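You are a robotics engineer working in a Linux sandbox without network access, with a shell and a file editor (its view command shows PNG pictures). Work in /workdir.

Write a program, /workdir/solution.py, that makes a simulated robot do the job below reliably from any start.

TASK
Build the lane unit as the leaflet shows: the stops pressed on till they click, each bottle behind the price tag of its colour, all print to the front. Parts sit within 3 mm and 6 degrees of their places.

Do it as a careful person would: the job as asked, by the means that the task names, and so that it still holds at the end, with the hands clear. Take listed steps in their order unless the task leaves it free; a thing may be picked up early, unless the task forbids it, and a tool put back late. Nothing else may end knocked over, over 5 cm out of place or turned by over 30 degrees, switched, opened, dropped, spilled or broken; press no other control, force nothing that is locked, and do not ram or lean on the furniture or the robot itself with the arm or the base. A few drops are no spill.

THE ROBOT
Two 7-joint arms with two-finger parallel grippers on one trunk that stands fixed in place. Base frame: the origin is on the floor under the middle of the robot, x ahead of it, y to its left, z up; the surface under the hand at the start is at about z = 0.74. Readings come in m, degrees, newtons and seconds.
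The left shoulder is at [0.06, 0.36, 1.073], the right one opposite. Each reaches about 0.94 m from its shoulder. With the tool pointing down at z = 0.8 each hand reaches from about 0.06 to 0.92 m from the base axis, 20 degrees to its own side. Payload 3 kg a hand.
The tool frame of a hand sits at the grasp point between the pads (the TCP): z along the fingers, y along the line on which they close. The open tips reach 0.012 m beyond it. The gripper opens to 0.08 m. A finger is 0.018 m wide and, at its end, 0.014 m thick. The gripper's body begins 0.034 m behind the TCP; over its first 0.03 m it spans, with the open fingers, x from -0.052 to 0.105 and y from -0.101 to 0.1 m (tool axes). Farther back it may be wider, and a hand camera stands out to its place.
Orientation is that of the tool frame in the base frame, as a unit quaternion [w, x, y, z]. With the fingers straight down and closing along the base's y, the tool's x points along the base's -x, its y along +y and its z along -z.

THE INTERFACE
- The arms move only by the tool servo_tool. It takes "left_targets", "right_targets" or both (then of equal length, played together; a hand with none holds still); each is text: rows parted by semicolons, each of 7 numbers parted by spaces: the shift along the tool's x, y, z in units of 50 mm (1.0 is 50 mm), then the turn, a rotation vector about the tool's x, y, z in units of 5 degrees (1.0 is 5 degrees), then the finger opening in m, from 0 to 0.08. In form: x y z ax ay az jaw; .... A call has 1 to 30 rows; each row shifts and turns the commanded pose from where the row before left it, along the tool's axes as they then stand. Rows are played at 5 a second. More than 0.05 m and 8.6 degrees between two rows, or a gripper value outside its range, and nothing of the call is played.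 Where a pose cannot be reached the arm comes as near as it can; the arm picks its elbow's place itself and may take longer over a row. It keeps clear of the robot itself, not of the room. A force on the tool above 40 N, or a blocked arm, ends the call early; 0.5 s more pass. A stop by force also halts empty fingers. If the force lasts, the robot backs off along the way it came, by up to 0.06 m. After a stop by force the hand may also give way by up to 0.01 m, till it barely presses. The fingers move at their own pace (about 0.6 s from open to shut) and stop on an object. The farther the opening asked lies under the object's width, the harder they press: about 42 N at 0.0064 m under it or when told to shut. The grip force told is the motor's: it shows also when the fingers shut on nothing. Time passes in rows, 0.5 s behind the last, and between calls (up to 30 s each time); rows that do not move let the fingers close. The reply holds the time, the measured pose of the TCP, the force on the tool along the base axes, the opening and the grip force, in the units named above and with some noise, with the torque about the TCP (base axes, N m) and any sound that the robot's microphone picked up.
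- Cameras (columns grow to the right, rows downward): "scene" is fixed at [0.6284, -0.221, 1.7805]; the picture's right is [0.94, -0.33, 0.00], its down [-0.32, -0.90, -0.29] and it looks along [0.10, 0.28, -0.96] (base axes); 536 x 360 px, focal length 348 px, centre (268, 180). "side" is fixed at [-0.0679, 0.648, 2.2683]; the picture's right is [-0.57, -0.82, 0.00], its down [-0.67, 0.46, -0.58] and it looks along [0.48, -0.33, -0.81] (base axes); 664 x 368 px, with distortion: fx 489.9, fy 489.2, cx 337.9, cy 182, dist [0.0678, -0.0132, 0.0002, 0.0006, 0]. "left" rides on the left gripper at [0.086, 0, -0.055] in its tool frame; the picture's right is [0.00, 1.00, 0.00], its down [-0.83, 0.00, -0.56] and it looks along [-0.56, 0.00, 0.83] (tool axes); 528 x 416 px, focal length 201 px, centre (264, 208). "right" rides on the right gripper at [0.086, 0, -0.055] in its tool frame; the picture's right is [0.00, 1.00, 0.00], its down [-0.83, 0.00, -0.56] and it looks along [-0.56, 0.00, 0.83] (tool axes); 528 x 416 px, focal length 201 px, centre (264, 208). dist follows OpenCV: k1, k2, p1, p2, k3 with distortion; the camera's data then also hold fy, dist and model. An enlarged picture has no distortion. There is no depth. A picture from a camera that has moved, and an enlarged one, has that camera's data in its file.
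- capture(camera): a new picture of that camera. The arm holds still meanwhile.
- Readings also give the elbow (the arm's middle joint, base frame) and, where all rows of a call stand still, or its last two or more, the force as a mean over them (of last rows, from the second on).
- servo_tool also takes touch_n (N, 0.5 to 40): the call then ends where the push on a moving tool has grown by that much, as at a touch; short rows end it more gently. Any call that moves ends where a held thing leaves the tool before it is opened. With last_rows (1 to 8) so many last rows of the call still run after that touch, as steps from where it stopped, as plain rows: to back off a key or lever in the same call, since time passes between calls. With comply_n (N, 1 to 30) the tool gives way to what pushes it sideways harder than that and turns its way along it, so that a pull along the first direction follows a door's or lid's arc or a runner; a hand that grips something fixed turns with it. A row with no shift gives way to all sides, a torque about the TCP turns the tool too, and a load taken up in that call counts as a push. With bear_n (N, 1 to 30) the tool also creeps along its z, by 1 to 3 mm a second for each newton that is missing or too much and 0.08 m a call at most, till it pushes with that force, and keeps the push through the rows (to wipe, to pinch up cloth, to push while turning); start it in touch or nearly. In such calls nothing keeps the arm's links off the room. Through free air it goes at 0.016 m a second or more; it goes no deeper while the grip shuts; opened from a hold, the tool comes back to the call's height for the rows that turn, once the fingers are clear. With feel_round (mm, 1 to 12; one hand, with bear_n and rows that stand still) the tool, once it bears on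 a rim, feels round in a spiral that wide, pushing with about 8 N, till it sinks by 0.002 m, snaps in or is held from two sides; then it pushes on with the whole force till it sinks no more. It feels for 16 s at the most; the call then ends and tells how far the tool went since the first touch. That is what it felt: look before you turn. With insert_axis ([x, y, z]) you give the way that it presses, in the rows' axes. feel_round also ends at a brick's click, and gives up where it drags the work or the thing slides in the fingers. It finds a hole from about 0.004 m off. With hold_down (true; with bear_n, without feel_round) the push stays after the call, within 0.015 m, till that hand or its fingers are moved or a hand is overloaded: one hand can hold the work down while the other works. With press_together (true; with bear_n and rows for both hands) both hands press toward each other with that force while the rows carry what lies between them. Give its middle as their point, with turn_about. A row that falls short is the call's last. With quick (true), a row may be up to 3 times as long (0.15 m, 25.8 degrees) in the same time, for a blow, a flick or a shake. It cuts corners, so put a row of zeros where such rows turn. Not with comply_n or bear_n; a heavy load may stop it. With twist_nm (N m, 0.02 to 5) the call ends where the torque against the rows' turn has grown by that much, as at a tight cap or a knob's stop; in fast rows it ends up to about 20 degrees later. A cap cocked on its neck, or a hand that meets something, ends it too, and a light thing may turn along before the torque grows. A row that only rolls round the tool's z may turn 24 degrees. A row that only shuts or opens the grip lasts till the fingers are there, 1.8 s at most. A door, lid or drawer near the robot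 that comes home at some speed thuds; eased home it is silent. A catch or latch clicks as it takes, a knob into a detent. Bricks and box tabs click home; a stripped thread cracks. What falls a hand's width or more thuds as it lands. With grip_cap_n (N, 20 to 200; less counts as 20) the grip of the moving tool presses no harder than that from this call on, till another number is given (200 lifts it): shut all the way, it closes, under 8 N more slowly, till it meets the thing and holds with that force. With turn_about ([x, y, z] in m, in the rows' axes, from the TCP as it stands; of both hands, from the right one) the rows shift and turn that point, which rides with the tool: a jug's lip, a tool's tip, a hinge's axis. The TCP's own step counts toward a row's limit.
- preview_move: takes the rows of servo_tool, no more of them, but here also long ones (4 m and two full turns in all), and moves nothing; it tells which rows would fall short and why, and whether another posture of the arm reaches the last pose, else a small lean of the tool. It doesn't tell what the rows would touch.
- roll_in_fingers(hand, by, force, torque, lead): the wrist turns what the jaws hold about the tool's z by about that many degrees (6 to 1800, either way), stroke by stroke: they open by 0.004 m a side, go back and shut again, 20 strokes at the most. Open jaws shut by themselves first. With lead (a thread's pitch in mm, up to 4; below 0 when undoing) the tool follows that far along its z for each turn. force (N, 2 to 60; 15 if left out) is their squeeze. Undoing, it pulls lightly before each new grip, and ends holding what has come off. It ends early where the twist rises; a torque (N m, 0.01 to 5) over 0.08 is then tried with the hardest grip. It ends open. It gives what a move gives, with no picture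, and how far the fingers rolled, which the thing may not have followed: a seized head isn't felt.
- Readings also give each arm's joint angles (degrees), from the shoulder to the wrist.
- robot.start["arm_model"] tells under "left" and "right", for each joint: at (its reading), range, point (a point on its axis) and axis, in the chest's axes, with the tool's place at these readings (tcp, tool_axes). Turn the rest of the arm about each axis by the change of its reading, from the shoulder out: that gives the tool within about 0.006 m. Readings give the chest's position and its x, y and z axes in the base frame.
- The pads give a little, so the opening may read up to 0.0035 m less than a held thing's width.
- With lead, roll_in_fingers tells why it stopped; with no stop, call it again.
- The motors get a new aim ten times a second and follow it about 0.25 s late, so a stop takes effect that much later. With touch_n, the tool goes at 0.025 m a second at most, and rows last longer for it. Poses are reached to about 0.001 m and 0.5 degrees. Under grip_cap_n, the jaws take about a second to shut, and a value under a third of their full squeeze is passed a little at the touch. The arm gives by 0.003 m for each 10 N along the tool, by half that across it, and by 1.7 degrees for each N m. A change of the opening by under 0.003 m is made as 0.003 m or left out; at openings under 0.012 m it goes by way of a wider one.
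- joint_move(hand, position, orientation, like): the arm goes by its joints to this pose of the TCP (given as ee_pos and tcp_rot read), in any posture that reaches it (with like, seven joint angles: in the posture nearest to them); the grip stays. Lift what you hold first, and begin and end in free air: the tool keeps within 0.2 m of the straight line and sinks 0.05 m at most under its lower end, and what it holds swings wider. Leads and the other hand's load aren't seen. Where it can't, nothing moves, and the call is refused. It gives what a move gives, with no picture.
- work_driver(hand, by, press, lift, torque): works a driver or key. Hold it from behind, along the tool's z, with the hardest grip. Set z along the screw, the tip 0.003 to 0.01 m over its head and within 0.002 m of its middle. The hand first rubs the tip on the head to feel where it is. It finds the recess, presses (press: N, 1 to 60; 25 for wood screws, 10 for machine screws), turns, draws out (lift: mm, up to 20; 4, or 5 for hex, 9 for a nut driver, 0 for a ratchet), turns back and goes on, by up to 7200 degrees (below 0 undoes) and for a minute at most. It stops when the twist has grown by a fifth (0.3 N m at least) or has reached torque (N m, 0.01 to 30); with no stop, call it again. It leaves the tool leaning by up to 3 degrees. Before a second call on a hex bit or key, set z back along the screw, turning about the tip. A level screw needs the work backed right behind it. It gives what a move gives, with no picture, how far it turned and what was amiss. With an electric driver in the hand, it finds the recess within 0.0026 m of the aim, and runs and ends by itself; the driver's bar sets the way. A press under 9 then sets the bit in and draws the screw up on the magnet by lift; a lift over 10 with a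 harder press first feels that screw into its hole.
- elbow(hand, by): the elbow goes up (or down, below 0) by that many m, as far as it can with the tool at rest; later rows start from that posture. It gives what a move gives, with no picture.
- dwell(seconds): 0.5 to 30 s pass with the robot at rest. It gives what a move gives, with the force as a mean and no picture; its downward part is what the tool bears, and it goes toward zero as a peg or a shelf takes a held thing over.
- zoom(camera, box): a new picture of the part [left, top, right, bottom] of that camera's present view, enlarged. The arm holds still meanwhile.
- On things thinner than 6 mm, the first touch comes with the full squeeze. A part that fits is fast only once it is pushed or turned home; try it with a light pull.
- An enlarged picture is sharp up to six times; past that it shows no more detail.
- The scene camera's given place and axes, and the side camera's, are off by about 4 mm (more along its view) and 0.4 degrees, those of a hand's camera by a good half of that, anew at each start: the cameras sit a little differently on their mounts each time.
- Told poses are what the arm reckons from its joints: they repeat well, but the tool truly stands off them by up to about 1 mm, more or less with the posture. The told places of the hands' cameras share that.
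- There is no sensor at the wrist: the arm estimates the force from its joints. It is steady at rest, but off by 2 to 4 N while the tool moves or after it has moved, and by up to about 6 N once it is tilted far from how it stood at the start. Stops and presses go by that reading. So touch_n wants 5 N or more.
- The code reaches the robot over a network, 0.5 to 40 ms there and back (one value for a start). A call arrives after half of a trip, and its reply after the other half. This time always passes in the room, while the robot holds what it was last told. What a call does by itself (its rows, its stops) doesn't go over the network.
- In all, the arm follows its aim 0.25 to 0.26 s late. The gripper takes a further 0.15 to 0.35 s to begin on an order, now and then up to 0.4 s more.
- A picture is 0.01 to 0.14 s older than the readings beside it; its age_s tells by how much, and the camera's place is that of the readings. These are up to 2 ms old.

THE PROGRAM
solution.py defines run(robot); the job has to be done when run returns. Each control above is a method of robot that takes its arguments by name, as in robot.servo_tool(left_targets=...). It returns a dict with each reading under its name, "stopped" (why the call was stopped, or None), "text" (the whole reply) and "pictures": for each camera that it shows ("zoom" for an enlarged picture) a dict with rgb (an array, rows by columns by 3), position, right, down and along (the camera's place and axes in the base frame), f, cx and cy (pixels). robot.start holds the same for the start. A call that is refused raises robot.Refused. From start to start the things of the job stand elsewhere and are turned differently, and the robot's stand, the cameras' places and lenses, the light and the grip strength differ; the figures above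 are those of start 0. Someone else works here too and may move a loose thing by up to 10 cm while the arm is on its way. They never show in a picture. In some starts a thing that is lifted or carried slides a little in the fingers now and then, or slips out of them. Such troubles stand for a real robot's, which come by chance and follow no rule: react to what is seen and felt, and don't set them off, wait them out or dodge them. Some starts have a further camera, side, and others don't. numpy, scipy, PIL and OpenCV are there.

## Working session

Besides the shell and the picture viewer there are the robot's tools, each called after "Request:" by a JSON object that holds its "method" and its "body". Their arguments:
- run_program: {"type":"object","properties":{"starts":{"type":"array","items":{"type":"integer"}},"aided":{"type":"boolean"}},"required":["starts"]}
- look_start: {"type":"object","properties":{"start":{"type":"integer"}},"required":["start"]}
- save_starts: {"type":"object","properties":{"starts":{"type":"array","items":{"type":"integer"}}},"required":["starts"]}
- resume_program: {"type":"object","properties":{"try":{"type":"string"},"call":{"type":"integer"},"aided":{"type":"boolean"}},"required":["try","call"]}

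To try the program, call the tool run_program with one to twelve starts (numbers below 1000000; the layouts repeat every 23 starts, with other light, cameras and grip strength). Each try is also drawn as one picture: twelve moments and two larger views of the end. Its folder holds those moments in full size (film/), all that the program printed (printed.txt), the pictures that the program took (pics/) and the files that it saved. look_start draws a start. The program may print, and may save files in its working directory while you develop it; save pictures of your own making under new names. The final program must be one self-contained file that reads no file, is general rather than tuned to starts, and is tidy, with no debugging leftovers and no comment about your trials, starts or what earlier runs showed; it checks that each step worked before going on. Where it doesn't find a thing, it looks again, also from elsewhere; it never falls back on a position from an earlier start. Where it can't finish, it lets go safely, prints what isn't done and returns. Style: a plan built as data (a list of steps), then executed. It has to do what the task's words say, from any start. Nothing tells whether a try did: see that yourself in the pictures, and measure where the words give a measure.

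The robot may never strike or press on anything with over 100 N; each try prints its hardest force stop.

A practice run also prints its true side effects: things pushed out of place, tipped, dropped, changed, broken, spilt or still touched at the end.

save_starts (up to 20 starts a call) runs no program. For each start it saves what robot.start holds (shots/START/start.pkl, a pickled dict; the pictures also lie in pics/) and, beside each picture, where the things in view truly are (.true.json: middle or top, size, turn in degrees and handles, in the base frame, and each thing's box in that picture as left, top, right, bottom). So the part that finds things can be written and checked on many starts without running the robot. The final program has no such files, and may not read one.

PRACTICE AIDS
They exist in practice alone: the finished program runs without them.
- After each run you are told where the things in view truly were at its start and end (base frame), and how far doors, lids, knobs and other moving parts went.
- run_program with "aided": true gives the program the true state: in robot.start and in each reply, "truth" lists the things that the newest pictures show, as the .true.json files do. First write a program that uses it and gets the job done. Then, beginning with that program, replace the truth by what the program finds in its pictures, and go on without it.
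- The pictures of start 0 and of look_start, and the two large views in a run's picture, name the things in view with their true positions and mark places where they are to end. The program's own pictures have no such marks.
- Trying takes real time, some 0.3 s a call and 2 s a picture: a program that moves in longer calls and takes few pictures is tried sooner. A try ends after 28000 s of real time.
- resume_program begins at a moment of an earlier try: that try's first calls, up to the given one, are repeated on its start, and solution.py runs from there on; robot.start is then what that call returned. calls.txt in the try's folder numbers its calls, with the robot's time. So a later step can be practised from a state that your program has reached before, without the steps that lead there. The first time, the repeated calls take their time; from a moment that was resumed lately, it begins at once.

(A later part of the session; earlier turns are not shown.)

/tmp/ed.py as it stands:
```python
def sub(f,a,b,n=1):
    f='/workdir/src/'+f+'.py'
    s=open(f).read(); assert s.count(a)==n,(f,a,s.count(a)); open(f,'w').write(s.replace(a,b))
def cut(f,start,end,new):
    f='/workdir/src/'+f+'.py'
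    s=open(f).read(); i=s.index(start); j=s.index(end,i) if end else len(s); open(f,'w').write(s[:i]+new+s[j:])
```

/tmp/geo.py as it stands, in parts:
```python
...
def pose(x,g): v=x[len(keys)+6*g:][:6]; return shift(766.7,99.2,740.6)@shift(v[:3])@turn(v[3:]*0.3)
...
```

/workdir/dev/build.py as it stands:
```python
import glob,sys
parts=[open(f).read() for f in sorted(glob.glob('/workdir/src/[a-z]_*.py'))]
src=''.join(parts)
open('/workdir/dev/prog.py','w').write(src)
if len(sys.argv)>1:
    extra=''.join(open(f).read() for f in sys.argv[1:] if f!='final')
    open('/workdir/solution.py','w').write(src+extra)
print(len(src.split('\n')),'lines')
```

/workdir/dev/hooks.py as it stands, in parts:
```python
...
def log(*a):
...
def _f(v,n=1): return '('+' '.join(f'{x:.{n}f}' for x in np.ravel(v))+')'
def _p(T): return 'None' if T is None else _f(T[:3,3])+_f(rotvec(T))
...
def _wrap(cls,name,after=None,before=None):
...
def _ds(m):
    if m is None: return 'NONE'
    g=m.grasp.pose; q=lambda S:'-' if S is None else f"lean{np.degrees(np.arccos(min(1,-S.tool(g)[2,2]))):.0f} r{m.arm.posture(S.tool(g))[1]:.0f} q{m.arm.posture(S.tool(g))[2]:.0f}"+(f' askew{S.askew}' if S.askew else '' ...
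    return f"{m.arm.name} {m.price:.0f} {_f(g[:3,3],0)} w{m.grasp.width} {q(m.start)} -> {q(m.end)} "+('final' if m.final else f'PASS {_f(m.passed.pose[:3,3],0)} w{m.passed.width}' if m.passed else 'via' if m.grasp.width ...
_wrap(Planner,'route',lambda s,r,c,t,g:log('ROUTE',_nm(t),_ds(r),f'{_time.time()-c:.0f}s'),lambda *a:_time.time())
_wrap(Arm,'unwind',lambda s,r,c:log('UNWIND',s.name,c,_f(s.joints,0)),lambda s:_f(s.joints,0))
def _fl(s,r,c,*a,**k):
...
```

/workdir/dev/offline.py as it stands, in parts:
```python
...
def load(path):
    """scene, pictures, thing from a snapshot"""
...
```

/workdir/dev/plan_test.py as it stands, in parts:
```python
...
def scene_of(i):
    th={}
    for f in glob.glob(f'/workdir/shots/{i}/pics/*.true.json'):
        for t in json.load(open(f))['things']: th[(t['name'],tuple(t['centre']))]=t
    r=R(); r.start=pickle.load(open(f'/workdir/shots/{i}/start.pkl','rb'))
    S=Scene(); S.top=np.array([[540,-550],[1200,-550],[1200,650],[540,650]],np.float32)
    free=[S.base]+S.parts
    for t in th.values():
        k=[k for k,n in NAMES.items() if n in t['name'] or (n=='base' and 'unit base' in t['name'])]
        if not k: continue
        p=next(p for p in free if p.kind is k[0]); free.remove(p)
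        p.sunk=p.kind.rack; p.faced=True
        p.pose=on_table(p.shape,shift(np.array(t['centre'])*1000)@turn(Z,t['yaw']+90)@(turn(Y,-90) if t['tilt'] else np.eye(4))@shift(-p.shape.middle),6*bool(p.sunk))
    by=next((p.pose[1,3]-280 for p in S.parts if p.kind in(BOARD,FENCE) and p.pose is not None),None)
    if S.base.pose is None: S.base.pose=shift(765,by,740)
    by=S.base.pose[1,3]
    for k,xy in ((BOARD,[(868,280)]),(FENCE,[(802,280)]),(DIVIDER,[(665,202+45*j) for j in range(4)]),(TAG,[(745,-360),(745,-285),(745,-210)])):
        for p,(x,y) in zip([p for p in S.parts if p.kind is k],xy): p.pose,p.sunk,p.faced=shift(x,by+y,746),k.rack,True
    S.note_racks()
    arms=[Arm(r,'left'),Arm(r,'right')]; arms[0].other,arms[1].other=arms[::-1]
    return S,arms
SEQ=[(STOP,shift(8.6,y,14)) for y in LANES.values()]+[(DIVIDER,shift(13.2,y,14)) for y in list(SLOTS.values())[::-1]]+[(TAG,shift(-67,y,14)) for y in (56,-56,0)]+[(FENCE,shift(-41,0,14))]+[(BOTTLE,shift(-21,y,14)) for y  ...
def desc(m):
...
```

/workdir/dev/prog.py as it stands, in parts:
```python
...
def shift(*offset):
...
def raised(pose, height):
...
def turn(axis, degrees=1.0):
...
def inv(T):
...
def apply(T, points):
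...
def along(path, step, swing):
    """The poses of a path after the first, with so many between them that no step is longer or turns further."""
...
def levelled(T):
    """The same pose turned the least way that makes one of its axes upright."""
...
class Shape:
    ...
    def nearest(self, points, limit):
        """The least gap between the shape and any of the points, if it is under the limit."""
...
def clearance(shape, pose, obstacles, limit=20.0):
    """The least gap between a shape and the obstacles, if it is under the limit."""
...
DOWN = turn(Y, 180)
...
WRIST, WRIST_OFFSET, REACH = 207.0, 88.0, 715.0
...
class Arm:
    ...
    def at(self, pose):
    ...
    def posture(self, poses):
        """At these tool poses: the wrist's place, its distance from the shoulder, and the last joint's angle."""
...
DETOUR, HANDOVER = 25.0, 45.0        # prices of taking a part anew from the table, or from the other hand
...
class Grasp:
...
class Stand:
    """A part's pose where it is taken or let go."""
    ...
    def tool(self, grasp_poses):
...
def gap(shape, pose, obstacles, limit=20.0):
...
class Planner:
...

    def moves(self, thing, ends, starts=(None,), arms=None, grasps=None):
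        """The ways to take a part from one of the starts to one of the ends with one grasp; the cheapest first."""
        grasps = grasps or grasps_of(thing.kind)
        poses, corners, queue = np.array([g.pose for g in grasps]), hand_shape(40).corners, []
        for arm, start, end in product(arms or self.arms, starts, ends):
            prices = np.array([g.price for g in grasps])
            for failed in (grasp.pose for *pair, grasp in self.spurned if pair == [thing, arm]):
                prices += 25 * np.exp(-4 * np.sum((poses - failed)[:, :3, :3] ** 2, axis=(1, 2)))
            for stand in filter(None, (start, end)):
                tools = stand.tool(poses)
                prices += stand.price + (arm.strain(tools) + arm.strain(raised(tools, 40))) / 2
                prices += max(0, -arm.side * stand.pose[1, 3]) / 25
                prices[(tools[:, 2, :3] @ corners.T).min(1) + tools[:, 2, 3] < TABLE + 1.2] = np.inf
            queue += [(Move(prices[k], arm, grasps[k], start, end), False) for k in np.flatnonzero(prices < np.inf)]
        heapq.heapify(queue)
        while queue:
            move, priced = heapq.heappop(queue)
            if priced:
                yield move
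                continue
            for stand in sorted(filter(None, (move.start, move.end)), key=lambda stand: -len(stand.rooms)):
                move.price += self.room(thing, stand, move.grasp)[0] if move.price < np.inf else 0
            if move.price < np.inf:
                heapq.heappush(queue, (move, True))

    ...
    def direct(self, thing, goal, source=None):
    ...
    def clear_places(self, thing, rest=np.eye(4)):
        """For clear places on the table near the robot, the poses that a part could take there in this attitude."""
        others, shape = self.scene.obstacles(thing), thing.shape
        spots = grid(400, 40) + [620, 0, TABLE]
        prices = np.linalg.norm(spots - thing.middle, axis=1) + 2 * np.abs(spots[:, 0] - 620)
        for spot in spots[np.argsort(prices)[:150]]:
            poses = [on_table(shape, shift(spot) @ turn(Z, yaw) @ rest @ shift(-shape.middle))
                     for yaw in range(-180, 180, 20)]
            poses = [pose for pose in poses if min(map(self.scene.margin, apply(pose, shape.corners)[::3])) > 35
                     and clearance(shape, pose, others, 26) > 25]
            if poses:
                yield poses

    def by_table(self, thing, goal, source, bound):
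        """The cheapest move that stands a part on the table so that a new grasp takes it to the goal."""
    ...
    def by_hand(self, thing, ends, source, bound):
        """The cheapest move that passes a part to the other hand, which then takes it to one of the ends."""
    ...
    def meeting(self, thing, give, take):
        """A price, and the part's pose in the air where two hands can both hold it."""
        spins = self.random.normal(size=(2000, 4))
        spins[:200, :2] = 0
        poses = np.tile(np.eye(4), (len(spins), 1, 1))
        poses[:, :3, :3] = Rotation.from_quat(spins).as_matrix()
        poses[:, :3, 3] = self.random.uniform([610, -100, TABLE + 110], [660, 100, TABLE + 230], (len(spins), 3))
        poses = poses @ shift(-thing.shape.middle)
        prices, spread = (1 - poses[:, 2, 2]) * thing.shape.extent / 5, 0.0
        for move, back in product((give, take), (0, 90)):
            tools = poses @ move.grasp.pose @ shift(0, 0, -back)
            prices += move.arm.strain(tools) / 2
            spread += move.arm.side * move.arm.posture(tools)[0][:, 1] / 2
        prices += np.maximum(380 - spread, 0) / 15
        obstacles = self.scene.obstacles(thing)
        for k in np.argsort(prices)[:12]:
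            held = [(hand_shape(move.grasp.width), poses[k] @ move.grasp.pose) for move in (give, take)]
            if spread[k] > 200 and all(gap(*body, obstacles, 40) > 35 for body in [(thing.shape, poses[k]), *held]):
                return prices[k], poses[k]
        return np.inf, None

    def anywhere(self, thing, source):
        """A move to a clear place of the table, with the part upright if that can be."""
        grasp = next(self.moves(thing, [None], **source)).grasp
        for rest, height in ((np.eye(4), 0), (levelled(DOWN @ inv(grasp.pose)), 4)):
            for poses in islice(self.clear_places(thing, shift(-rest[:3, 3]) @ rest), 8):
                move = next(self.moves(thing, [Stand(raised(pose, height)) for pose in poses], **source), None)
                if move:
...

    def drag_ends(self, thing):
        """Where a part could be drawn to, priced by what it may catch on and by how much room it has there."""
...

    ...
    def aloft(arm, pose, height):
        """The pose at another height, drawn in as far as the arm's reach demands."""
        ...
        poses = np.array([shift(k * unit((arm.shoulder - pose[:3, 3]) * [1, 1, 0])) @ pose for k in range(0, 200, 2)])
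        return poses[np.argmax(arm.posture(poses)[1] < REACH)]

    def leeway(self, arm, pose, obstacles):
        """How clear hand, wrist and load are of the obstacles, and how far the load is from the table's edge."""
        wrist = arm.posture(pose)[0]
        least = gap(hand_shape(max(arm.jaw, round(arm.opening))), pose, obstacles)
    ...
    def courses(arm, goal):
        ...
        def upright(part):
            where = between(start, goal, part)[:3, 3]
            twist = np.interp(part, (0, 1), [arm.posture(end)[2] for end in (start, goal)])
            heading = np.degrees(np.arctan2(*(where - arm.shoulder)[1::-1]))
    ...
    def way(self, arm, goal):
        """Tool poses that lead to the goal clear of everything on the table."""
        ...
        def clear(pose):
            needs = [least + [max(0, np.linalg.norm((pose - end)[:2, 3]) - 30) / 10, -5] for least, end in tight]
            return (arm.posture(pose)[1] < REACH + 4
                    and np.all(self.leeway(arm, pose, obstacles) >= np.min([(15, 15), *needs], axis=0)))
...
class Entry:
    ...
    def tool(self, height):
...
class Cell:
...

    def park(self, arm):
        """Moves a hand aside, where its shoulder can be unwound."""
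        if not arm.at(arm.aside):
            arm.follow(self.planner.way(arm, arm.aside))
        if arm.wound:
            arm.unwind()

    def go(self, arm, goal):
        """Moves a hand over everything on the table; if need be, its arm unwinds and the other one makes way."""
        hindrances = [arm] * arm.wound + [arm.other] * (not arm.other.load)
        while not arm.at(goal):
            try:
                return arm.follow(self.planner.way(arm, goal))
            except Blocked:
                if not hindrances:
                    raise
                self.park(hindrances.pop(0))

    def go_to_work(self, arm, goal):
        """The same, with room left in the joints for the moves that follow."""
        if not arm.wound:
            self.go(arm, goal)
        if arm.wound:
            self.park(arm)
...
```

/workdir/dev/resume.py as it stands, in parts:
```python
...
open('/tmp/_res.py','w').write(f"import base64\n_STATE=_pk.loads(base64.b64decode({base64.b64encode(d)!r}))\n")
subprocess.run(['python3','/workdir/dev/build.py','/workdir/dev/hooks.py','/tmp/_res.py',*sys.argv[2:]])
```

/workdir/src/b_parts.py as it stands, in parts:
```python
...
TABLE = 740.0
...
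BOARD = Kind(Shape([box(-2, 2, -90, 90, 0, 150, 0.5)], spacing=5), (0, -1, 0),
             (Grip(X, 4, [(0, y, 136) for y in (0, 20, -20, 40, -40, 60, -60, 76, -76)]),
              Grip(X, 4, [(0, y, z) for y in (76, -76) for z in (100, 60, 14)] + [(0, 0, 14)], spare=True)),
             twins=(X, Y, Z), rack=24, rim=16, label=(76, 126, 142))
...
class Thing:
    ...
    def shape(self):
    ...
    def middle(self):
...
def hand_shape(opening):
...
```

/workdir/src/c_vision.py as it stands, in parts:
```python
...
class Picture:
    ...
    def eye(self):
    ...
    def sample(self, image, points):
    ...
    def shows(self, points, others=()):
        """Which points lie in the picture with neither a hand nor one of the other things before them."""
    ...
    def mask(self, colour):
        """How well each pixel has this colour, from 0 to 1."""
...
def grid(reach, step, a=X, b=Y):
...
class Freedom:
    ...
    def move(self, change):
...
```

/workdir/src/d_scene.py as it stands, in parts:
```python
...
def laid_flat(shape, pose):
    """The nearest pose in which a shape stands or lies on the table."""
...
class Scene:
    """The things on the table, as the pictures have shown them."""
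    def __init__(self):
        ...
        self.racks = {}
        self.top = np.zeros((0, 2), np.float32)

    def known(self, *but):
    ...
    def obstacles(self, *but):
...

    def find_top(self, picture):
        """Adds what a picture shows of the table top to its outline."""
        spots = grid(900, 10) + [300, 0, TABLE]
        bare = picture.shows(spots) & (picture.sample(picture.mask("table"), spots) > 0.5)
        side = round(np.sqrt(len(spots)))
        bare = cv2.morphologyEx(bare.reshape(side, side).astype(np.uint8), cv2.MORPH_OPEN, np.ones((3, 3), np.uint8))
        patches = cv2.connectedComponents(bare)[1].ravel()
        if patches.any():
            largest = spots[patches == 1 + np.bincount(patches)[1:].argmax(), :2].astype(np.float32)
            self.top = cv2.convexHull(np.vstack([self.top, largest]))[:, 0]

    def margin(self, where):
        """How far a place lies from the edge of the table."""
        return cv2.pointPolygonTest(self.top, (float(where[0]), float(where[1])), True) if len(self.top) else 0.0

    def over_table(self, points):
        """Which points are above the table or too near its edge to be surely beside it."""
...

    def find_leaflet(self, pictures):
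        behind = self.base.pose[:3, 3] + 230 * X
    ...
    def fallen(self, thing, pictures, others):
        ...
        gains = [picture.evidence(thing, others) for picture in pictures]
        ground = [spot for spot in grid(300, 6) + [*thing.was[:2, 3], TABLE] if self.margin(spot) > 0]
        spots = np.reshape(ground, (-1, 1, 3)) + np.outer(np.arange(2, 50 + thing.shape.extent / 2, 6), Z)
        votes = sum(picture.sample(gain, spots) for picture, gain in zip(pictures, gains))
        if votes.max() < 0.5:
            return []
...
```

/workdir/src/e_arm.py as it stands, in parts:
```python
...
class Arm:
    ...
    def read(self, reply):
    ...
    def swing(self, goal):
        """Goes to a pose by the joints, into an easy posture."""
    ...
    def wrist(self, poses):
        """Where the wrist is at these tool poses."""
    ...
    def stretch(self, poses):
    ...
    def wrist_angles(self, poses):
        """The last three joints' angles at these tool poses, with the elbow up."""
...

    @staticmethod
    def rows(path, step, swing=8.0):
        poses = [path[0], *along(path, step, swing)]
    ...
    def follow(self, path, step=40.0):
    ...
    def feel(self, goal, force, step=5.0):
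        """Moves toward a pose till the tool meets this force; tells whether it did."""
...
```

```bash
cd /workdir && cat /tmp/plans_before.txt && cat > /tmp/e1.py <<'EOF'
exec(open('/tmp/ed.py').read())
sub('f_plan','spread += move.arm.side * move.arm.posture(tools)[0][:, 1] / 2','spread += move.arm.side * move.arm.wrist(tools)[:, 1] / 2')
sub('f_plan','np.argmax(arm.posture(poses)[1] < REACH)','np.argmax(arm.stretch(poses) < REACH)')
sub('f_plan','wrist = arm.posture(pose)[0]','wrist = arm.wrist(pose)')
sub('f_plan','[arm.posture(end)[2] for end in (start, goal)]','[arm.wrist_angles(end)[2] for end in (start, goal)]')
sub('f_plan','return (arm.posture(pose)[1] < REACH + 4','return (arm.stretch(pose) < REACH + 4')
sub('f_plan','''        poses, corners, queue = np.array([g.pose for g in grasps]), hand_shape(40).corners, []
''','''        poses, queue = np.array([g.pose for g in grasps]), []
''')
sub('f_plan','''                prices[(tools[:, 2, :3] @ corners.T).min(1) + tools[:, 2, 3] < TABLE + 1.2] = np.inf
''','''                prices[self.grounded(arm, tools)] = np.inf
''')
sub('f_plan','''    def moves(self, thing, ends, starts''','''    def grounded(self, arm, tools):
        """At which tool poses the hand or wrist would touch the table; beside it they may be lower than its top."""
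        corners = hand_shape(40).corners @ tools[:, :3, :3].mT + tools[:, None, :3, 3]
        low = np.minimum(corners[..., 2].min(axis=1), arm.wrist(tools)[:, 2] - 80) < TABLE + 1.2
        beside = low & ~self.scene.over_table(tools[:, :3, 3])
        low[beside] = self.scene.over_table(corners[beside]).any(axis=1)
        return low

    def moves(self, thing, ends, starts''')
sub('f_plan','''        grasp = next(self.moves(thing, [None], **source)).grasp
        for rest, height in ((np.eye(4), 0), (levelled(DOWN @ inv(grasp.pose)), 4)):
''','''        as_held = levelled(DOWN @ inv(next(self.moves(thing, [None], **source)).grasp.pose))
        for rest, height in ((np.eye(4), 0), (as_held, 4), (as_held, 10), (as_held, 18)):
''')
cut('g_cell','    def park(self, arm):','    def go_to_work','''    def park(self, arm):
        """Moves a hand aside, by its joints if they are wound or allow no straight way."""
        try:
            if not arm.at(arm.aside):
                arm.follow(self.planner.way(arm, arm.aside))
        except Blocked:
            arm.feel(self.planner.aloft(arm, arm.pose, max(arm.pose[2, 3], arm.aside[2, 3])), 15)
        if (arm.wound or not arm.at(arm.aside)) and arm.pose[2, 3] > TABLE + 220:
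            arm.swing(arm.aside)

    def go(self, arm, goal):
        """Moves a hand over everything on the table; if need be, the other one makes way and its own arm unwinds."""
        hindrances = [arm.other] * (not arm.other.load)
        hindrances.insert(0 if arm.wound else 1, arm)
        while not arm.at(goal):
            try:
                return arm.follow(self.planner.way(arm, goal))
            except Blocked:
                if not hindrances:
                    raise
                self.park(hindrances.pop(0))

''')
EOF
python3 /tmp/e1.py
sed -i "s/m.arm.posture(S.tool(g))\[1\]/m.arm.stretch(S.tool(g))/; s/m.arm.posture(S.tool(g))\[2\]/m.arm.wrist_angles(S.tool(g))[2]/" dev/hooks.py dev/plan_test.py
python3 - <<'EOF'
s=open('/workdir/dev/hooks.py').read()
s=s.replace("_wrap(Arm,'unwind',lambda s,r,c:log('UNWIND',s.name,c,_f(s.joints,0)),lambda s:_f(s.joints,0))","_wrap(Arm,'swing',lambda s,r,c,g:log('SWING',s.name,c,_f(s.joints,0)),lambda s,g:_f(s.joints,0)+_p(s.pose))")
open('/workdir/dev/hooks.py','w').write(s)
EOF
python3 dev/build.py; grep -n posture dev/*.py src/*; 
python3 - <<'EOF'
import sys; sys.path.insert(0,'/workdir/dev')
from offline import *
import glob
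for f in sorted(glob.glob('/workdir/runs/023*/state*.pkl'))[::60]:
    d=pickle.load(open(f,'rb')); S=Scene(); S.top=d['top']
    print(f, S.top.astype(int).tolist(), S.over_table(np.array([[600,0,0.],[530,0,0],[520,0,0],[600,900,0],[600,-900,0]])))
EOF
ls runs | tail -8
```

```text
== 0 100.0 st:l3 st:r12 st:r6 di:l4 di:l2 di:l1 di:l0 ta:r14 ta:r3 ta:r21 fe:l61>l10 bo:r16 bo:r38 bo:r15 bo:l51 6s
== 1 0.0 st:r40>r5 st:r3 st:r3 di:l32 di:l7 di:l3 di:l2 ta:r4 ta:r1 ta:r31>r3 fe:l55>l10 bo:r4 bo:r2 bo:r12 bo:l58 9s
== 2 50.0 st:r11 st:r44>l8 st:r3 di:l10 di:l3 di:l2 di:l1 ta:r7 ta:r1 ta:r16 fe:l60>l10 bo:r10 bo:r1 bo:r7 bo:l53 6s
== 4 0.0 st:r5 st:r38>r3 st:r3 di:l24 di:l7 di:l3 di:l2 ta:r4 ta:r1 ta:r3 fe:l55>l10 bo:r23 bo:r0 bo:r13 bo:l57 7s
== 6 -50.0 st:r39>r3 st:r3 st:r3 di:r10 di:l19 di:l7 di:l3 ta:r1 ta:r1 ta:r3 fe:l54>r10 bo:r24 bo:r0 bo:r46 bo:l74 6s
== 9 -50.0 st:r1 st:r37>r3 st:r3 di:r10 di:l19 di:l7 di:l3 ta:r1 ta:r1 ta:r21 fe:l54>r10 bo:r9 bo:r21 bo:r23 bo:l75 7s
== 12 0.0 st:r5 st:r3 st:r37>r3 di:l21 di:l7 di:l3 di:l2 ta:r4 ta:r1 ta:r28>r2 fe:l55>l10 bo:r4 bo:r12 bo:r30>r2 bo:l57 10s
== 17 100.0 st:l0 st:l5 st:r6 di:l4 di:l2 di:l1 di:l0 ta:r14 ta:r3 ta:r32>l5 fe:l61>l10 bo:r24 bo:r3 bo:r32>l6 bo:l53 7s
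1996 lines
dev/prog.py:993:        """Goes to a pose by the joints, into an easy posture."""
src/e_arm.py:67:        """Goes to a pose by the joints, into an easy posture."""
/workdir/runs/023_start12/state014.pkl [[1100, 640], [1080, 650], [720, 650], [620, 640], [600, 630], [560, 600], [550, 590], [540, 440], [540, -580], [610, -630], [630, -640], [1090, -640], [1200, -470], [1200, 580]] [ True  True False False False]
/workdir/runs/023_start22/state1397.pkl [[1200, 580], [1140, 690], [1030, 700], [740, 700], [680, 690], [650, 670], [570, 610], [550, 590], [540, 80], [540, -580], [550, -590], [880, -600], [900, -600], [1040, -590], [1200, -470]] [ True  True False False False]
/workdir/runs/023_start27/state312.pkl [[1200, 590], [1110, 640], [1010, 650], [740, 650], [610, 640], [580, 620], [540, 590], [540, -590], [610, -640], [730, -650], [1020, -650], [1120, -640], [1200, -580]] [ True  True False False False]
/workdir/runs/023_start29/state530.pkl [[1200, 480], [1020, 590], [560, 590], [550, 580], [540, 150], [540, -580], [560, -600], [680, -690], [720, -700], [1030, -700], [1140, -690], [1200, -590]] [ True  True False False False]
021_start17
022_start17
023_start12
023_start21
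023_start22
023_start26
023_start27
023_start29
```

```bash
cd /workdir && cat > /tmp/e2.py <<'EOF'
exec(open('/tmp/ed.py').read())
sub('d_scene','''        self.top = np.zeros((0, 2), np.float32)
''','''        self.top = np.array([[np.inf, np.inf], [-np.inf, -np.inf]])      # the table's front right and back left corner
''')
cut('d_scene','    def find_top(self, picture):','    def find_leaflet','''    def find_top(self, picture):
        """Adds what a picture shows of the table top to its extent."""
        spots = grid(900, 10) + [300, 0, TABLE]
        bare = picture.shows(spots) & (picture.sample(picture.mask("table"), spots) > 0.5)
        side = round(np.sqrt(len(spots)))
        bare = cv2.morphologyEx(bare.reshape(side, side).astype(np.uint8), cv2.MORPH_OPEN, np.ones((3, 3), np.uint8))
        patches = cv2.connectedComponents(bare)[1].ravel()
        if patches.any():
            largest = spots[patches == 1 + np.bincount(patches)[1:].argmax(), :2]
            self.top = np.array([np.minimum(self.top[0], largest.min(0)), np.maximum(self.top[1], largest.max(0))])

    def margin(self, points):
        """How far these places lie from the edge of the table."""
        return np.minimum(points[..., :2] - self.top[0], self.top[1] - points[..., :2]).min(axis=-1)

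''')
sub('d_scene','''        ground = [spot for spot in grid(300, 6) + [*thing.was[:2, 3], TABLE] if self.margin(spot) > 0]
        spots = np.reshape(ground, (-1, 1, 3)) + np.outer(np.arange(2, 50 + thing.shape.extent / 2, 6), Z)
        votes = sum(picture.sample(gain, spots) for picture, gain in zip(pictures, gains))
''','''        ground = grid(300, 6) + [*thing.was[:2, 3], TABLE]
        spots = ground[self.margin(ground) > 0, None] + np.outer(np.arange(2, 50 + thing.shape.extent / 2, 6), Z)
        votes = sum(picture.sample(gain, spots) for picture, gain in zip(pictures, gains))
''')
cut('f_plan','    def grounded(self','    def moves(self','''    def grounded(self, arm, tools):
        """At which tool poses the hand or wrist would touch the table; in front of it they may be under its top."""
        corners = hand_shape(40).corners @ tools[:, :3, :3].mT + tools[:, None, :3, 3]
        lowest = np.minimum(corners[..., 2].min(axis=1), arm.wrist(tools)[:, 2] - 80)
        return (lowest < TABLE + 1.2) & (corners[..., 0].max(axis=1) > self.scene.top[0, 0] - 14)

''')
sub('f_plan','''if min(map(self.scene.margin, apply(pose, shape.corners)[::3])) > 35''','''if self.scene.margin(apply(pose, shape.corners)).min() > 35''')
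EOF
python3 /tmp/e2.py
python3 - <<'EOF'
for f,a,b in (('dev/hooks.py',"S.top=d['top']","S.top=np.array([d['top'].min(0),d['top'].max(0)],float)"),('dev/offline.py',"S.top=d['top']","S.top=np.array([d['top'].min(0),d['top'].max(0)],float)"),('dev/plan_test.py',"np.array([[540,-550],[1200,-550],[1200,650],[540,650]],np.float32)","np.array([[540.,-550],[1200,650]])")):
    s=open('/workdir/'+f).read(); assert a in s; open('/workdir/'+f,'w').write(s.replace(a,b))
EOF
python3 dev/build.py; OMP_NUM_THREADS=1 python3 dev/plan_test.py 0 1 2 4 6 9 12 17 | tee /tmp/plans_after.txt
```

```text
1989 lines
== 0 100.0 st:l3 st:l19 st:r11 di:l9 di:l3 di:l1 di:l0 ta:r18 ta:r3 ta:r22 fe:l60>l11 bo:r18 bo:r38 bo:r16 bo:l52 7s
== 1 0.0 st:r42>l5 st:r5 st:r3 di:r34 di:l14 di:l5 di:l2 ta:r4 ta:r1 ta:r33>r2 fe:l54>l10 bo:r4 bo:r2 bo:r12 bo:l59 11s
== 2 50.0 st:r23 st:r45>l8 st:r4 di:l21 di:l6 di:l2 di:l1 ta:r7 ta:r1 ta:r17 fe:l59>l10 bo:r10 bo:r1 bo:r7 bo:l53 8s
== 4 0.0 st:l9 st:r43>r5 st:r4 di:r30 di:l14 di:l5 di:l2 ta:r4 ta:r1 ta:r3 fe:l54>l10 bo:r25 bo:r0 bo:r13 bo:l57 9s
== 6 -50.0 st:r41>r3 st:r3 st:r3 di:r11 di:r20 di:l13 di:l5 ta:r1 ta:r1 ta:r3 fe:l55>r9 bo:r29 bo:r0 bo:r52>r3 bo:l74 8s
== 9 -50.0 st:r3 st:r41>r3 st:r3 di:r11 di:r20 di:l13 di:l5 ta:r1 ta:r1 ta:r20 fe:l55>r9 bo:r10 bo:r34 bo:r23 bo:l75 8s
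== 12 0.0 st:r9 st:r4 st:r41>r4 di:r22 di:l14 di:l5 di:l2 ta:r4 ta:r1 ta:r28>r2 fe:l54>l10 bo:r4 bo:r17 bo:r31>r2 bo:l57 12s
== 17 100.0 st:l0 st:l5 st:r11 di:l6 di:l3 di:l1 di:l0 ta:r18 ta:r3 ta:r33>l5 fe:l60>l11 bo:r26 bo:r3 bo:r32>l6 bo:l53 9s
```

```bash
cd /workdir && diff /tmp/src_v5/e_arm.py src/e_arm.py; OMP_NUM_THREADS=1 python3 dev/plan_test.py 1 6
```

```text
7c7
< WRIST, WRIST_OFFSET, REACH = 207.0, 88.0, 715.0
---
> WRIST, WRIST_OFFSET, UPPER_ARM, FOREARM, REACH = 207.0, 88.0, 327.0, 393.0, 715.0
66c66,67
<     def unwind(self):
---
>     def swing(self, goal):
>         """Goes to a pose by the joints, into an easy posture."""
68,78c69,89
<             self.call(self.robot.joint_move, hand=self.name, position=list(self.pose[:3, 3] / 1000),
<                       orientation=list(np.roll(Rotation.from_matrix(self.pose[:3, :3]).as_quat(), 1)),
<                       like=self.easy_joints)
< 
<     def posture(self, poses):
<         """At these tool poses: the wrist's place, its distance from the shoulder, and the last joint's angle."""
<         toward = np.einsum("...ji,...j->...i", poses[..., :3, :3], self.shoulder - poses[..., :3, 3])
<         wrist = WRIST_OFFSET * unit(toward * [1, 1, 0]) - WRIST * Z
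<         twist = self.side * np.degrees(np.arctan2(toward[..., 1], toward[..., 0])) - self.twists.mean()
<         return (np.einsum("...ij,...j->...i", poses[..., :3, :3], wrist) + poses[..., :3, 3],
<                 np.linalg.norm(toward - wrist, axis=-1), (twist + 180) % 360 - 180 + self.twists.mean())
---
>             self.call(self.robot.joint_move, hand=self.name, position=list(goal[:3, 3] / 1000), like=self.easy_joints,
>                       orientation=list(np.roll(Rotation.from_matrix(goal[:3, :3]).as_quat(), 1)))
> 
>     def wrist(self, poses):
>         """Where the wrist is at these tool poses."""
>         axis, inward = poses[..., :3, 2], self.shoulder - poses[..., :3, 3]
>         return poses[..., :3, 3] - WRIST * axis + WRIST_OFFSET * unit(np.cross(np.cross(axis, inward), axis))
> 
>     def stretch(self, poses):
>         return np.linalg.norm(self.wrist(poses) - self.shoulder, axis=-1)
> 
>     def wrist_angles(self, poses):
>         """The last three joints' angles at these tool poses, with the elbow up."""
>         ahead, stretch = unit(self.wrist(poses) - self.shoulder), self.stretch(poses)[..., None]
>         dip = np.arccos(np.clip((FOREARM ** 2 + stretch ** 2 - UPPER_ARM ** 2) / (2 * FOREARM * stretch), -1, 1))
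>         aside = unit(np.cross(Z, ahead))
>         forearm = np.cos(dip) * ahead + np.sin(dip) * np.cross(aside, ahead)
>         along_x, along_y, along_z = np.einsum("...ji,...j->i...", poses[..., :3, :3], -forearm)
>         roll = np.arctan2(*(np.sum(poses[..., :3, 2] * way, axis=-1) for way in (aside, np.cross(aside, forearm))))
>         twist = self.side * np.degrees(np.arctan2(along_y, along_x)) - self.twists.mean()
>         return np.degrees(roll), np.degrees(np.arccos(-along_z)), (twist + 180) % 360 - 180 + self.twists.mean()
82c93
<         wrist, stretch, twist = self.posture(poses)
---
>         (roll, bend, twist), stretch = self.wrist_angles(poses), self.stretch(poses)
84,85c95,96
<         price = (np.maximum(stretch - 660, 0) / 12) ** 2 + 3 * np.maximum(stretch - 710, 0)
<         price = price + (lean / 25) ** 2 + (twist / 70) ** 2
---
>         price = (np.maximum(stretch - 660, 0) / 12) ** 2 + 3 * np.maximum(stretch - 710, 0) + (lean / 25) ** 2
>         price += (np.maximum(np.abs(roll) - 70, 0) / 20) ** 2 + (np.maximum(30 - bend, 0) / 6) ** 2 + (twist / 70) ** 2
87c98
<         return np.where(possible & (wrist[..., 2] > TABLE + 80) & (lean < 110), price, np.inf)
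---
>         return np.where(possible & (lean < 110), price, np.inf)
== 1 0.0
stop r 42 (10 0 15) w30 lean20 r508 q83 -> lean55 r595 q40 via 2.7s
stop l 5 (-13 0 54) w34 lean5 r625 q-22 -> lean5 r663 q25 final 0.0s
stop r 5 (-13 0 57) w34 lean10 r448 q-24 -> lean10 r673 q31 final 0.0s
stop r 3 (-13 0 57) w34 lean5 r429 q-51 -> lean5 r663 q25 final 0.1s
divider r 34 (-33 0 26) w4 lean15 r688 q54 -> lean15 r615 q30 final 1.1s
divider l 14 (12 0 43) w4 lean20 r490 q25 -> lean20 r689 q37 final 0.2s
divider l 5 (12 0 43) w4 lean15 r494 q11 -> lean15 r675 q31 final 0.1s
divider l 2 (12 0 38) w4 lean10 r505 q3 -> lean10 r667 q24 final 0.1s
tag r 4 (0 0 28) w44 lean5 r588 q0 -> lean5 r665 q35 final 0.3s
tag r 1 (0 0 28) w44 lean0 r608 q6 -> lean0 r625 q25 final 0.1s
tag r 33 (0 0 28) w44 lean20 r566 q23 -> lean20 r476 q96 via 2.5s
tag r 2 (0 0 32) w7 lean0 r503 q-34 -> lean0 r650 q-61 final 0.1s
fence l 54 (0 79 31) w4 lean50 r688 q61 -> lean50 r516 q43 via 3.1s
fence l 10 (0 0 34) w4 lean5 r577 q-63 -> lean5 r664 q-65 final 1.2s
bottle r 4 (0 0 90) w38 lean20 r615 q-9 -> lean20 r659 q42 final 0.5s
bottle r 2 (0 0 90) w38 lean15 r642 q-0 -> lean15 r617 q31 final 0.1s
bottle r 12 (0 0 90) w26 lean25 r694 q-87 -> lean25 r652 q-82 final 0.1s
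board l 59 (0 76 136) w4 lean25 r712 q-101 askew-4 -> lean25 r710 q-81 final 0.6s
13s
== 6 -50.0
stop r 41 (10 0 15) w30 lean55 r647 q-32 -> lean27 r547 q-131 via 1.9s
stop r 3 (-13 0 54) w34 lean15 r505 q103 -> lean15 r663 q35 final 0.0s
stop r 3 (-13 0 57) w34 lean5 r443 q-23 -> lean5 r665 q26 final 0.0s
stop r 3 (-13 0 57) w34 lean0 r502 q-34 -> lean0 r660 q20 final 0.1s
divider r 11 (12 0 43) w4 lean20 r673 q53 -> lean20 r624 q27 final 0.1s
divider r 20 (12 0 43) w4 lean25 r695 q58 -> lean25 r633 q37 final 0.2s
divider l 13 (12 0 43) w4 lean20 r491 q26 -> lean20 r686 q37 final 0.1s
divider l 5 (12 0 43) w4 lean15 r495 q12 -> lean15 r673 q30 final 0.0s
tag r 1 (0 0 28) w44 lean5 r590 q-5 -> lean5 r639 q32 final 0.1s
tag r 1 (0 0 28) w44 lean0 r605 q2 -> lean0 r605 q22 final 0.2s
tag r 3 (0 0 32) w7 lean0 r611 q-82 -> lean0 r626 q-64 final 0.2s
fence l 55 (0 79 31) w4 lean50 r679 q62 -> lean50 r589 q48 via 1.9s
fence r 9 (0 0 34) w4 lean5 r599 q-34 -> lean5 r657 q-61 final 1.0s
bottle r 29 (0 0 90) w38 lean55 r707 q106 -> lean55 r587 q-55 final 0.0s
bottle r 0 (0 0 90) w38 lean0 r652 q25 -> lean0 r642 q20 final 0.0s
bottle r 52 (0 0 90) w38 lean40 r710 q-5 -> lean40 r460 q-127 via 1.4s
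bottle r 3 (0 0 90) w26 lean15 r546 q20 -> lean15 r644 q103 final 0.0s
board l 74 (0 76 136) w4 lean40 r714 q77 askew-4 -> lean40 r712 q95 final 0.2s
8s
```

```bash
cd /workdir && sed -i 's/q{m.arm.wrist_angles(S.tool(g))\[2\]:.0f}"/q{f_(m.arm.wrist_angles(S.tool(g)),0)}"/' dev/plan_test.py && sed -i 's/q{m.arm.wrist_angles(S.tool(g))\[2\]:.0f}"/q{_f(m.arm.wrist_angles(S.tool(g)),0)}"/' dev/hooks.py && sed -i 's/np.maximum(30 - bend, 0) \/ 6/np.maximum(30 - bend, 0) \/ 600/' dev/prog.py && OMP_NUM_THREADS=1 python3 dev/plan_test.py 1 6; OMP_NUM_THREADS=1 python3 dev/plan_test.py 0 1 2 4 6 9 12 17
```

```text
== 1 0.0
stop r 42 (10 0 15) w30 lean20 r508 q(-36 27 83) -> lean55 r595 q(50 79 40) via 2.7s
stop l 5 (-13 0 54) w34 lean5 r625 q(-2 51 -22) -> lean5 r663 q(2 59 25) final 0.0s
stop r 4 (-13 0 57) w34 lean15 r435 q(16 17 -33) -> lean15 r660 q(-10 49 34) final 0.1s
stop r 3 (-13 0 57) w34 lean5 r429 q(7 30 -51) -> lean5 r663 q(-2 59 25) final 0.1s
divider l 32 (-33 0 26) w4 lean15 r473 q(14 18 29) -> lean15 r695 q(10 55 40) final 1.2s
divider l 8 (12 0 43) w4 lean25 r480 q(35 8 45) -> lean25 r679 q(19 42 42) final 0.1s
divider l 3 (12 0 43) w4 lean20 r483 q(10 14 16) -> lean20 r663 q(13 43 34) final 0.0s
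divider l 2 (12 0 38) w4 lean10 r505 q(1 28 3) -> lean10 r667 q(5 53 24) final 0.0s
tag r 4 (0 0 28) w44 lean5 r588 q(-0 43 0) -> lean5 r665 q(-3 58 35) final 0.3s
tag r 1 (0 0 28) w44 lean0 r608 q(-0 52 6) -> lean0 r625 q(-0 55 25) final 0.1s
tag r 31 (0 0 28) w44 lean20 r566 q(-12 23 23) -> lean20 r454 q(-35 10 51) via 3.0s
tag r 3 (0 0 32) w7 lean0 r503 q(0 39 -74) -> lean0 r650 q(0 60 -61) final 0.2s
fence l 54 (0 79 31) w4 lean50 r688 q(-49 81 61) -> lean50 r516 q(-77 49 43) via 3.2s
fence l 10 (0 0 34) w4 lean5 r577 q(-6 45 -63) -> lean5 r664 q(-5 60 -65) final 1.3s
bottle r 4 (0 0 90) w38 lean20 r615 q(4 35 -9) -> lean20 r659 q(-15 48 42) final 0.5s
bottle r 2 (0 0 90) w38 lean15 r642 q(0 45 -0) -> lean15 r617 q(-9 44 31) final 0.1s
bottle r 12 (0 0 90) w26 lean25 r694 q(27 67 -87) -> lean25 r652 q(28 56 -82) final 0.1s
board l 59 (0 76 136) w4 lean25 r712 q(-26 81 -101) askew-4 -> lean25 r710 q(-25 76 -81) final 0.5s
13s
== 6 -50.0
stop r 40 (10 0 15) w30 lean55 r647 q(-33 99 -32) -> lean20 r460 q(1 7 -1) via 2.1s
stop r 5 (-13 0 54) w34 lean15 r579 q(-0 67 -0) -> lean15 r663 q(-10 49 -145) final 0.0s
stop r 3 (-13 0 57) w34 lean5 r443 q(3 30 -23) -> lean5 r665 q(-2 60 26) final 0.1s
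stop r 3 (-13 0 57) w34 lean0 r502 q(0 41 -34) -> lean0 r660 q(-0 64 20) final 0.1s
divider r 11 (12 0 43) w4 lean20 r673 q(-18 48 53) -> lean20 r624 q(-11 34 27) final 0.1s
divider r 20 (12 0 43) w4 lean25 r695 q(-23 50 58) -> lean25 r633 q(-19 31 37) final 0.3s
divider l 7 (12 0 43) w4 lean25 r481 q(36 9 46) -> lean25 r676 q(19 41 42) final 0.1s
divider l 3 (12 0 43) w4 lean20 r483 q(11 14 17) -> lean20 r661 q(13 42 34) final 0.1s
tag r 1 (0 0 28) w44 lean5 r590 q(1 44 -5) -> lean5 r639 q(-3 53 32) final 0.1s
tag r 1 (0 0 28) w44 lean0 r605 q(-0 52 2) -> lean0 r605 q(-0 52 22) final 0.2s
tag r 3 (0 0 32) w7 lean0 r611 q(0 53 -82) -> lean0 r626 q(0 56 -64) final 0.3s
fence l 55 (0 79 31) w4 lean50 r679 q(-51 77 62) -> lean50 r589 q(-56 67 48) via 2.0s
fence r 9 (0 0 34) w4 lean5 r599 q(-4 55 -34) -> lean5 r657 q(-5 64 -61) final 1.1s
bottle r 29 (0 0 90) w38 lean55 r707 q(59 29 106) -> lean55 r587 q(-105 26 -55) final 0.0s
bottle r 0 (0 0 90) w38 lean0 r652 q(-0 64 25) -> lean0 r642 q(-0 64 20) final 0.0s
bottle r 48 (-9 0 102) w38 lean45 r695 q(6 19 -8) -> lean45 r556 q(-87 19 107) final 1.2s
board l 74 (0 76 136) w4 lean40 r714 q(-40 83 77) askew-4 -> lean40 r712 q(-41 72 95) final 0.2s
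8s
== 0 100.0 st:l3 st:r14 st:r7 di:l4 di:l2 di:l1 di:l0 ta:r14 ta:r3 ta:r22 fe:l60>l11 bo:r17 bo:r38 bo:r16 bo:l52 7s
== 1 0.0 st:r42>l5 st:r4 st:r3 di:l32 di:l8 di:l3 di:l2 ta:r4 ta:r1 ta:r31>r3 fe:l54>l10 bo:r4 bo:r2 bo:r12 bo:l59 11s
== 2 50.0 st:r13 st:r45>l8 st:r4 di:l10 di:l3 di:l2 di:l1 ta:r7 ta:r1 ta:r17 fe:l59>l10 bo:r10 bo:r1 bo:r7 bo:l53 8s
== 4 0.0 st:r6 st:r41>r4 st:r4 di:r27 di:l8 di:l3 di:l2 ta:r4 ta:r1 ta:r3 fe:l54>l10 bo:r24 bo:r0 bo:r13 bo:l57 9s
== 6 -50.0 st:r40>r5 st:r3 st:r3 di:r11 di:r20 di:l7 di:l3 ta:r1 ta:r1 ta:r3 fe:l55>r9 bo:r29 bo:r0 bo:r48 bo:l74 8s
== 9 -50.0 st:r2 st:r39>r3 st:r3 di:r11 di:r20 di:l7 di:l3 ta:r1 ta:r1 ta:r20 fe:l55>r9 bo:r10 bo:r28 bo:r23 bo:l75 8s
== 12 0.0 st:r5 st:r3 st:r41>r4 di:r22 di:l8 di:l3 di:l2 ta:r4 ta:r1 ta:r28>r2 fe:l54>l10 bo:r4 bo:r14 bo:r31>r3 bo:l57 13s
== 17 100.0 st:l0 st:l5 st:r7 di:l4 di:l2 di:l1 di:l0 ta:r14 ta:r3 ta:r32>l5 fe:l60>l11 bo:r25 bo:r3 bo:r32>l6 bo:l53 9s
```

```bash
cd /workdir && cat > /tmp/e3.py <<'EOF'
exec(open('/tmp/ed.py').read())
sub('e_arm','(np.maximum(30 - bend, 0) / 6) ** 2','(np.maximum(25 - bend, 0) / 9) ** 2')
# --- board: drawn to the front edge
cut('f_plan','    def drag_ends(self','    @staticmethod\n    def aloft','''    def brink(self, thing):
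        """Where a part that is too wide for the jaws goes next on a clear run out over the table's front edge."""
        flat, others = raised(laid_flat(thing.shape, thing.pose), 1), self.scene.obstacles(thing)
        run = np.linspace(0, self.scene.top[0, 0] + 27 - thing.middle[0], 12)
        for aside in sorted(range(-600, 601, 15), key=abs):
            poses = [shift(ahead, aside, 0) @ flat for ahead in run]
            if all(clearance(thing.shape, pose, others, 12) > 8 for pose in poses):
                return shift(0 if abs(aside) > 15 else run[-1], aside, 0)[:3, 3]
        return run[-1] * X

    def drag_ends(self, thing):
        """Where a part could be drawn to, priced by what it may catch on and by how well it lies there."""
        shape, others, ends = thing.shape, self.scene.obstacles(thing), []
        aim = self.brink(thing) if thing.kind is BOARD else None
        ways = [apply(turn(Z, heading), 120 * X) for heading in range(0, 360, 20)]
        for way in ways if aim is None else [aim, *ways]:
            snag = 0.0
            for offset in np.outer(np.arange(1, 9) / 8, way):
                pose, where = shift(offset) @ thing.pose, thing.middle + offset
                snag = max(snag, -clearance(shape, raised(pose, 1.5), others, 0))
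                if aim is None:
                    corners = apply(raised(laid_flat(shape, pose), 25), shape.corners)
                    price = sum(70 - other.nearest(apply(inv(at), corners), 70) for other, at in others) / 8
                else:
                    price = np.linalg.norm(aim - offset) / 4
                far = min(np.linalg.norm(where + 25 * Z - arm.shoulder) for arm in self.arms)
                price += 25 * snag + max(0, far - 850) / 2 + np.linalg.norm(offset) / 30
                if np.linalg.norm(offset) > 20 and self.scene.margin(where) > (40 + shape.extent / 2, 22)[aim is not None]:
                    ends.append(Stand(pose, (0,), price))
        return sorted(ends, key=lambda end: end.price)[:40]

    def drag(self, thing):
        """A move in which the finger tips bear on a part that no grasp fits, and draw it to where one does."""
        shape, up, others, touches = thing.shape, thing.pose[2, :3], self.scene.obstacles(thing), []
        (points, normals), half = shape.skin, shape.high - shape.middle
        inner = (half - np.abs(points - shape.middle) > 0.7 * np.minimum(half, 12)) | (np.abs(up) > 0.6)
        tops = apply(thing.pose, points[(normals @ up > 0.5) & inner.all(axis=1)])
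        while len(tops):
            prices = np.linalg.norm((tops - thing.middle)[:, :2], axis=1) / 8 - (tops - thing.middle)[:, 2] / 2
            top = tops[prices.argmin()]
            touches += [Grasp(inv(thing.pose) @ shift(top) @ turn(Z, yaw) @ turn(Y, lean) @ DOWN
                              @ shift(9 * np.sign(lean), 0, -12), 0, prices.min())
                        for yaw, lean in product(range(0, 360, 15), (0, -25, 25, 50))]
            tops = tops[np.linalg.norm(tops - top, axis=1) > shape.extent / (3 if thing.kind is BOARD else 6)]
        for move in islice(self.moves(thing, self.drag_ends(thing), [Stand(thing.pose, (0,))], grasps=touches), 200):
            course = along([stand.tool(move.grasp.pose) for stand in (move.start, move.end)], 10, 5)
            if all(gap(hand_shape(12), pose, others) > 2 and self.scene.margin(pose[:3, 3]) > 15 for pose in course):
                return move
        return None

    def route(self, thing, goal):
        """The next move on a part's way to its goal; where no grasp suits both ends, the part is taken anew."""
        source = self.source(thing)
        best = self.direct(thing, goal, source)
        if best and best.price < DETOUR + 15:
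            return best
        if not any(self.moves(thing, [None], **source)):
            return self.drag(thing) if "starts" in source else None
        if thing.kind is not BOARD:
            best = self.by_table(thing, goal, source, best.price if best else np.inf) or best
        best = self.by_hand(thing, [goal], source, best.price if best else np.inf) or best
        if best or thing.kind is BOARD:
            return best
        upright = [Stand(pose) for pose in next(self.clear_places(thing), ())]
        return self.by_hand(thing, upright, source, np.inf) or self.anywhere(thing, source)

''')
EOF
python3 /tmp/e3.py; python3 dev/build.py
cat > /tmp/t30.py <<'EOF'
import sys; sys.path.insert(0,'/workdir/dev')
from plan_test import *
for i in (0,2,1,6):
    S,arms=scene_of(i); P=Planner(S,arms)
    for kind,seat in SEQ[:-1]:
        c=[p for p in S.parts if p.kind is kind and p.seat is None and p.pose is not None]
        if c: c[0].seat=seat; c[0].sunk=0
    t=S.parts[0]; goal=Stand(S.base.pose@SEQ[-1][1],(20,12))
    for a in arms:
        ms=list(islice(P.moves(t,[goal],arms=[a]),400))
        print(i,a.name,len(ms),[desc(m) for m in ms[:1]],sorted({tuple(m.grasp.pose[:3,3].round()) for m in ms})[:30].__repr__().replace('np.float64',''))
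EOF
OMP_NUM_THREADS=1 python3 /tmp/t30.py
```

```text
2005 lines
0 left 98 ['l 12 (0 60 136) w4 - -> lean40 r688 q(-42 73 82) via'] [((0.0), (-20.0), (136.0)), ((0.0), (0.0), (136.0)), ((0.0), (20.0), (136.0)), ((0.0), (40.0), (136.0)), ((0.0), (60.0), (136.0)), ((0.0), (76.0), (60.0)), ((0.0), (76.0), (100.0)), ((0.0), (76.0), (136.0))]
0 right 0 [] []
2 left 69 ['l 15 (0 60 136) w4 - -> lean45 r693 q(-47 72 83) via'] [((0.0), (20.0), (136.0)), ((0.0), (40.0), (136.0)), ((0.0), (60.0), (136.0)), ((0.0), (76.0), (60.0)), ((0.0), (76.0), (100.0)), ((0.0), (76.0), (136.0))]
2 right 24 ['r 27 (0 -76 136) w4 - -> lean55 r707 q(58 70 84) via'] [((0.0), (-76.0), (100.0)), ((0.0), (-76.0), (136.0)), ((0.0), (-60.0), (136.0))]
1 left 49 ['l 19 (0 76 136) w4 - -> lean50 r698 q(-53 71 83) via'] [((0.0), (40.0), (136.0)), ((0.0), (60.0), (136.0)), ((0.0), (76.0), (100.0)), ((0.0), (76.0), (136.0))]
1 right 49 ['r 20 (0 -76 136) w4 - -> lean50 r698 q(53 71 83) via'] [((0.0), (-76.0), (100.0)), ((0.0), (-76.0), (136.0)), ((0.0), (-60.0), (136.0)), ((0.0), (-40.0), (136.0))]
6 left 24 ['l 27 (0 76 136) w4 - -> lean55 r707 q(-58 70 84) via'] [((0.0), (60.0), (136.0)), ((0.0), (76.0), (100.0)), ((0.0), (76.0), (136.0))]
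6 right 69 ['r 16 (0 -60 136) w4 - -> lean45 r693 q(47 72 83) via'] [((0.0), (-76.0), (60.0)), ((0.0), (-76.0), (100.0)), ((0.0), (-76.0), (136.0)), ((0.0), (-60.0), (136.0)), ((0.0), (-40.0), (136.0)), ((0.0), (-20.0), (136.0))]
```

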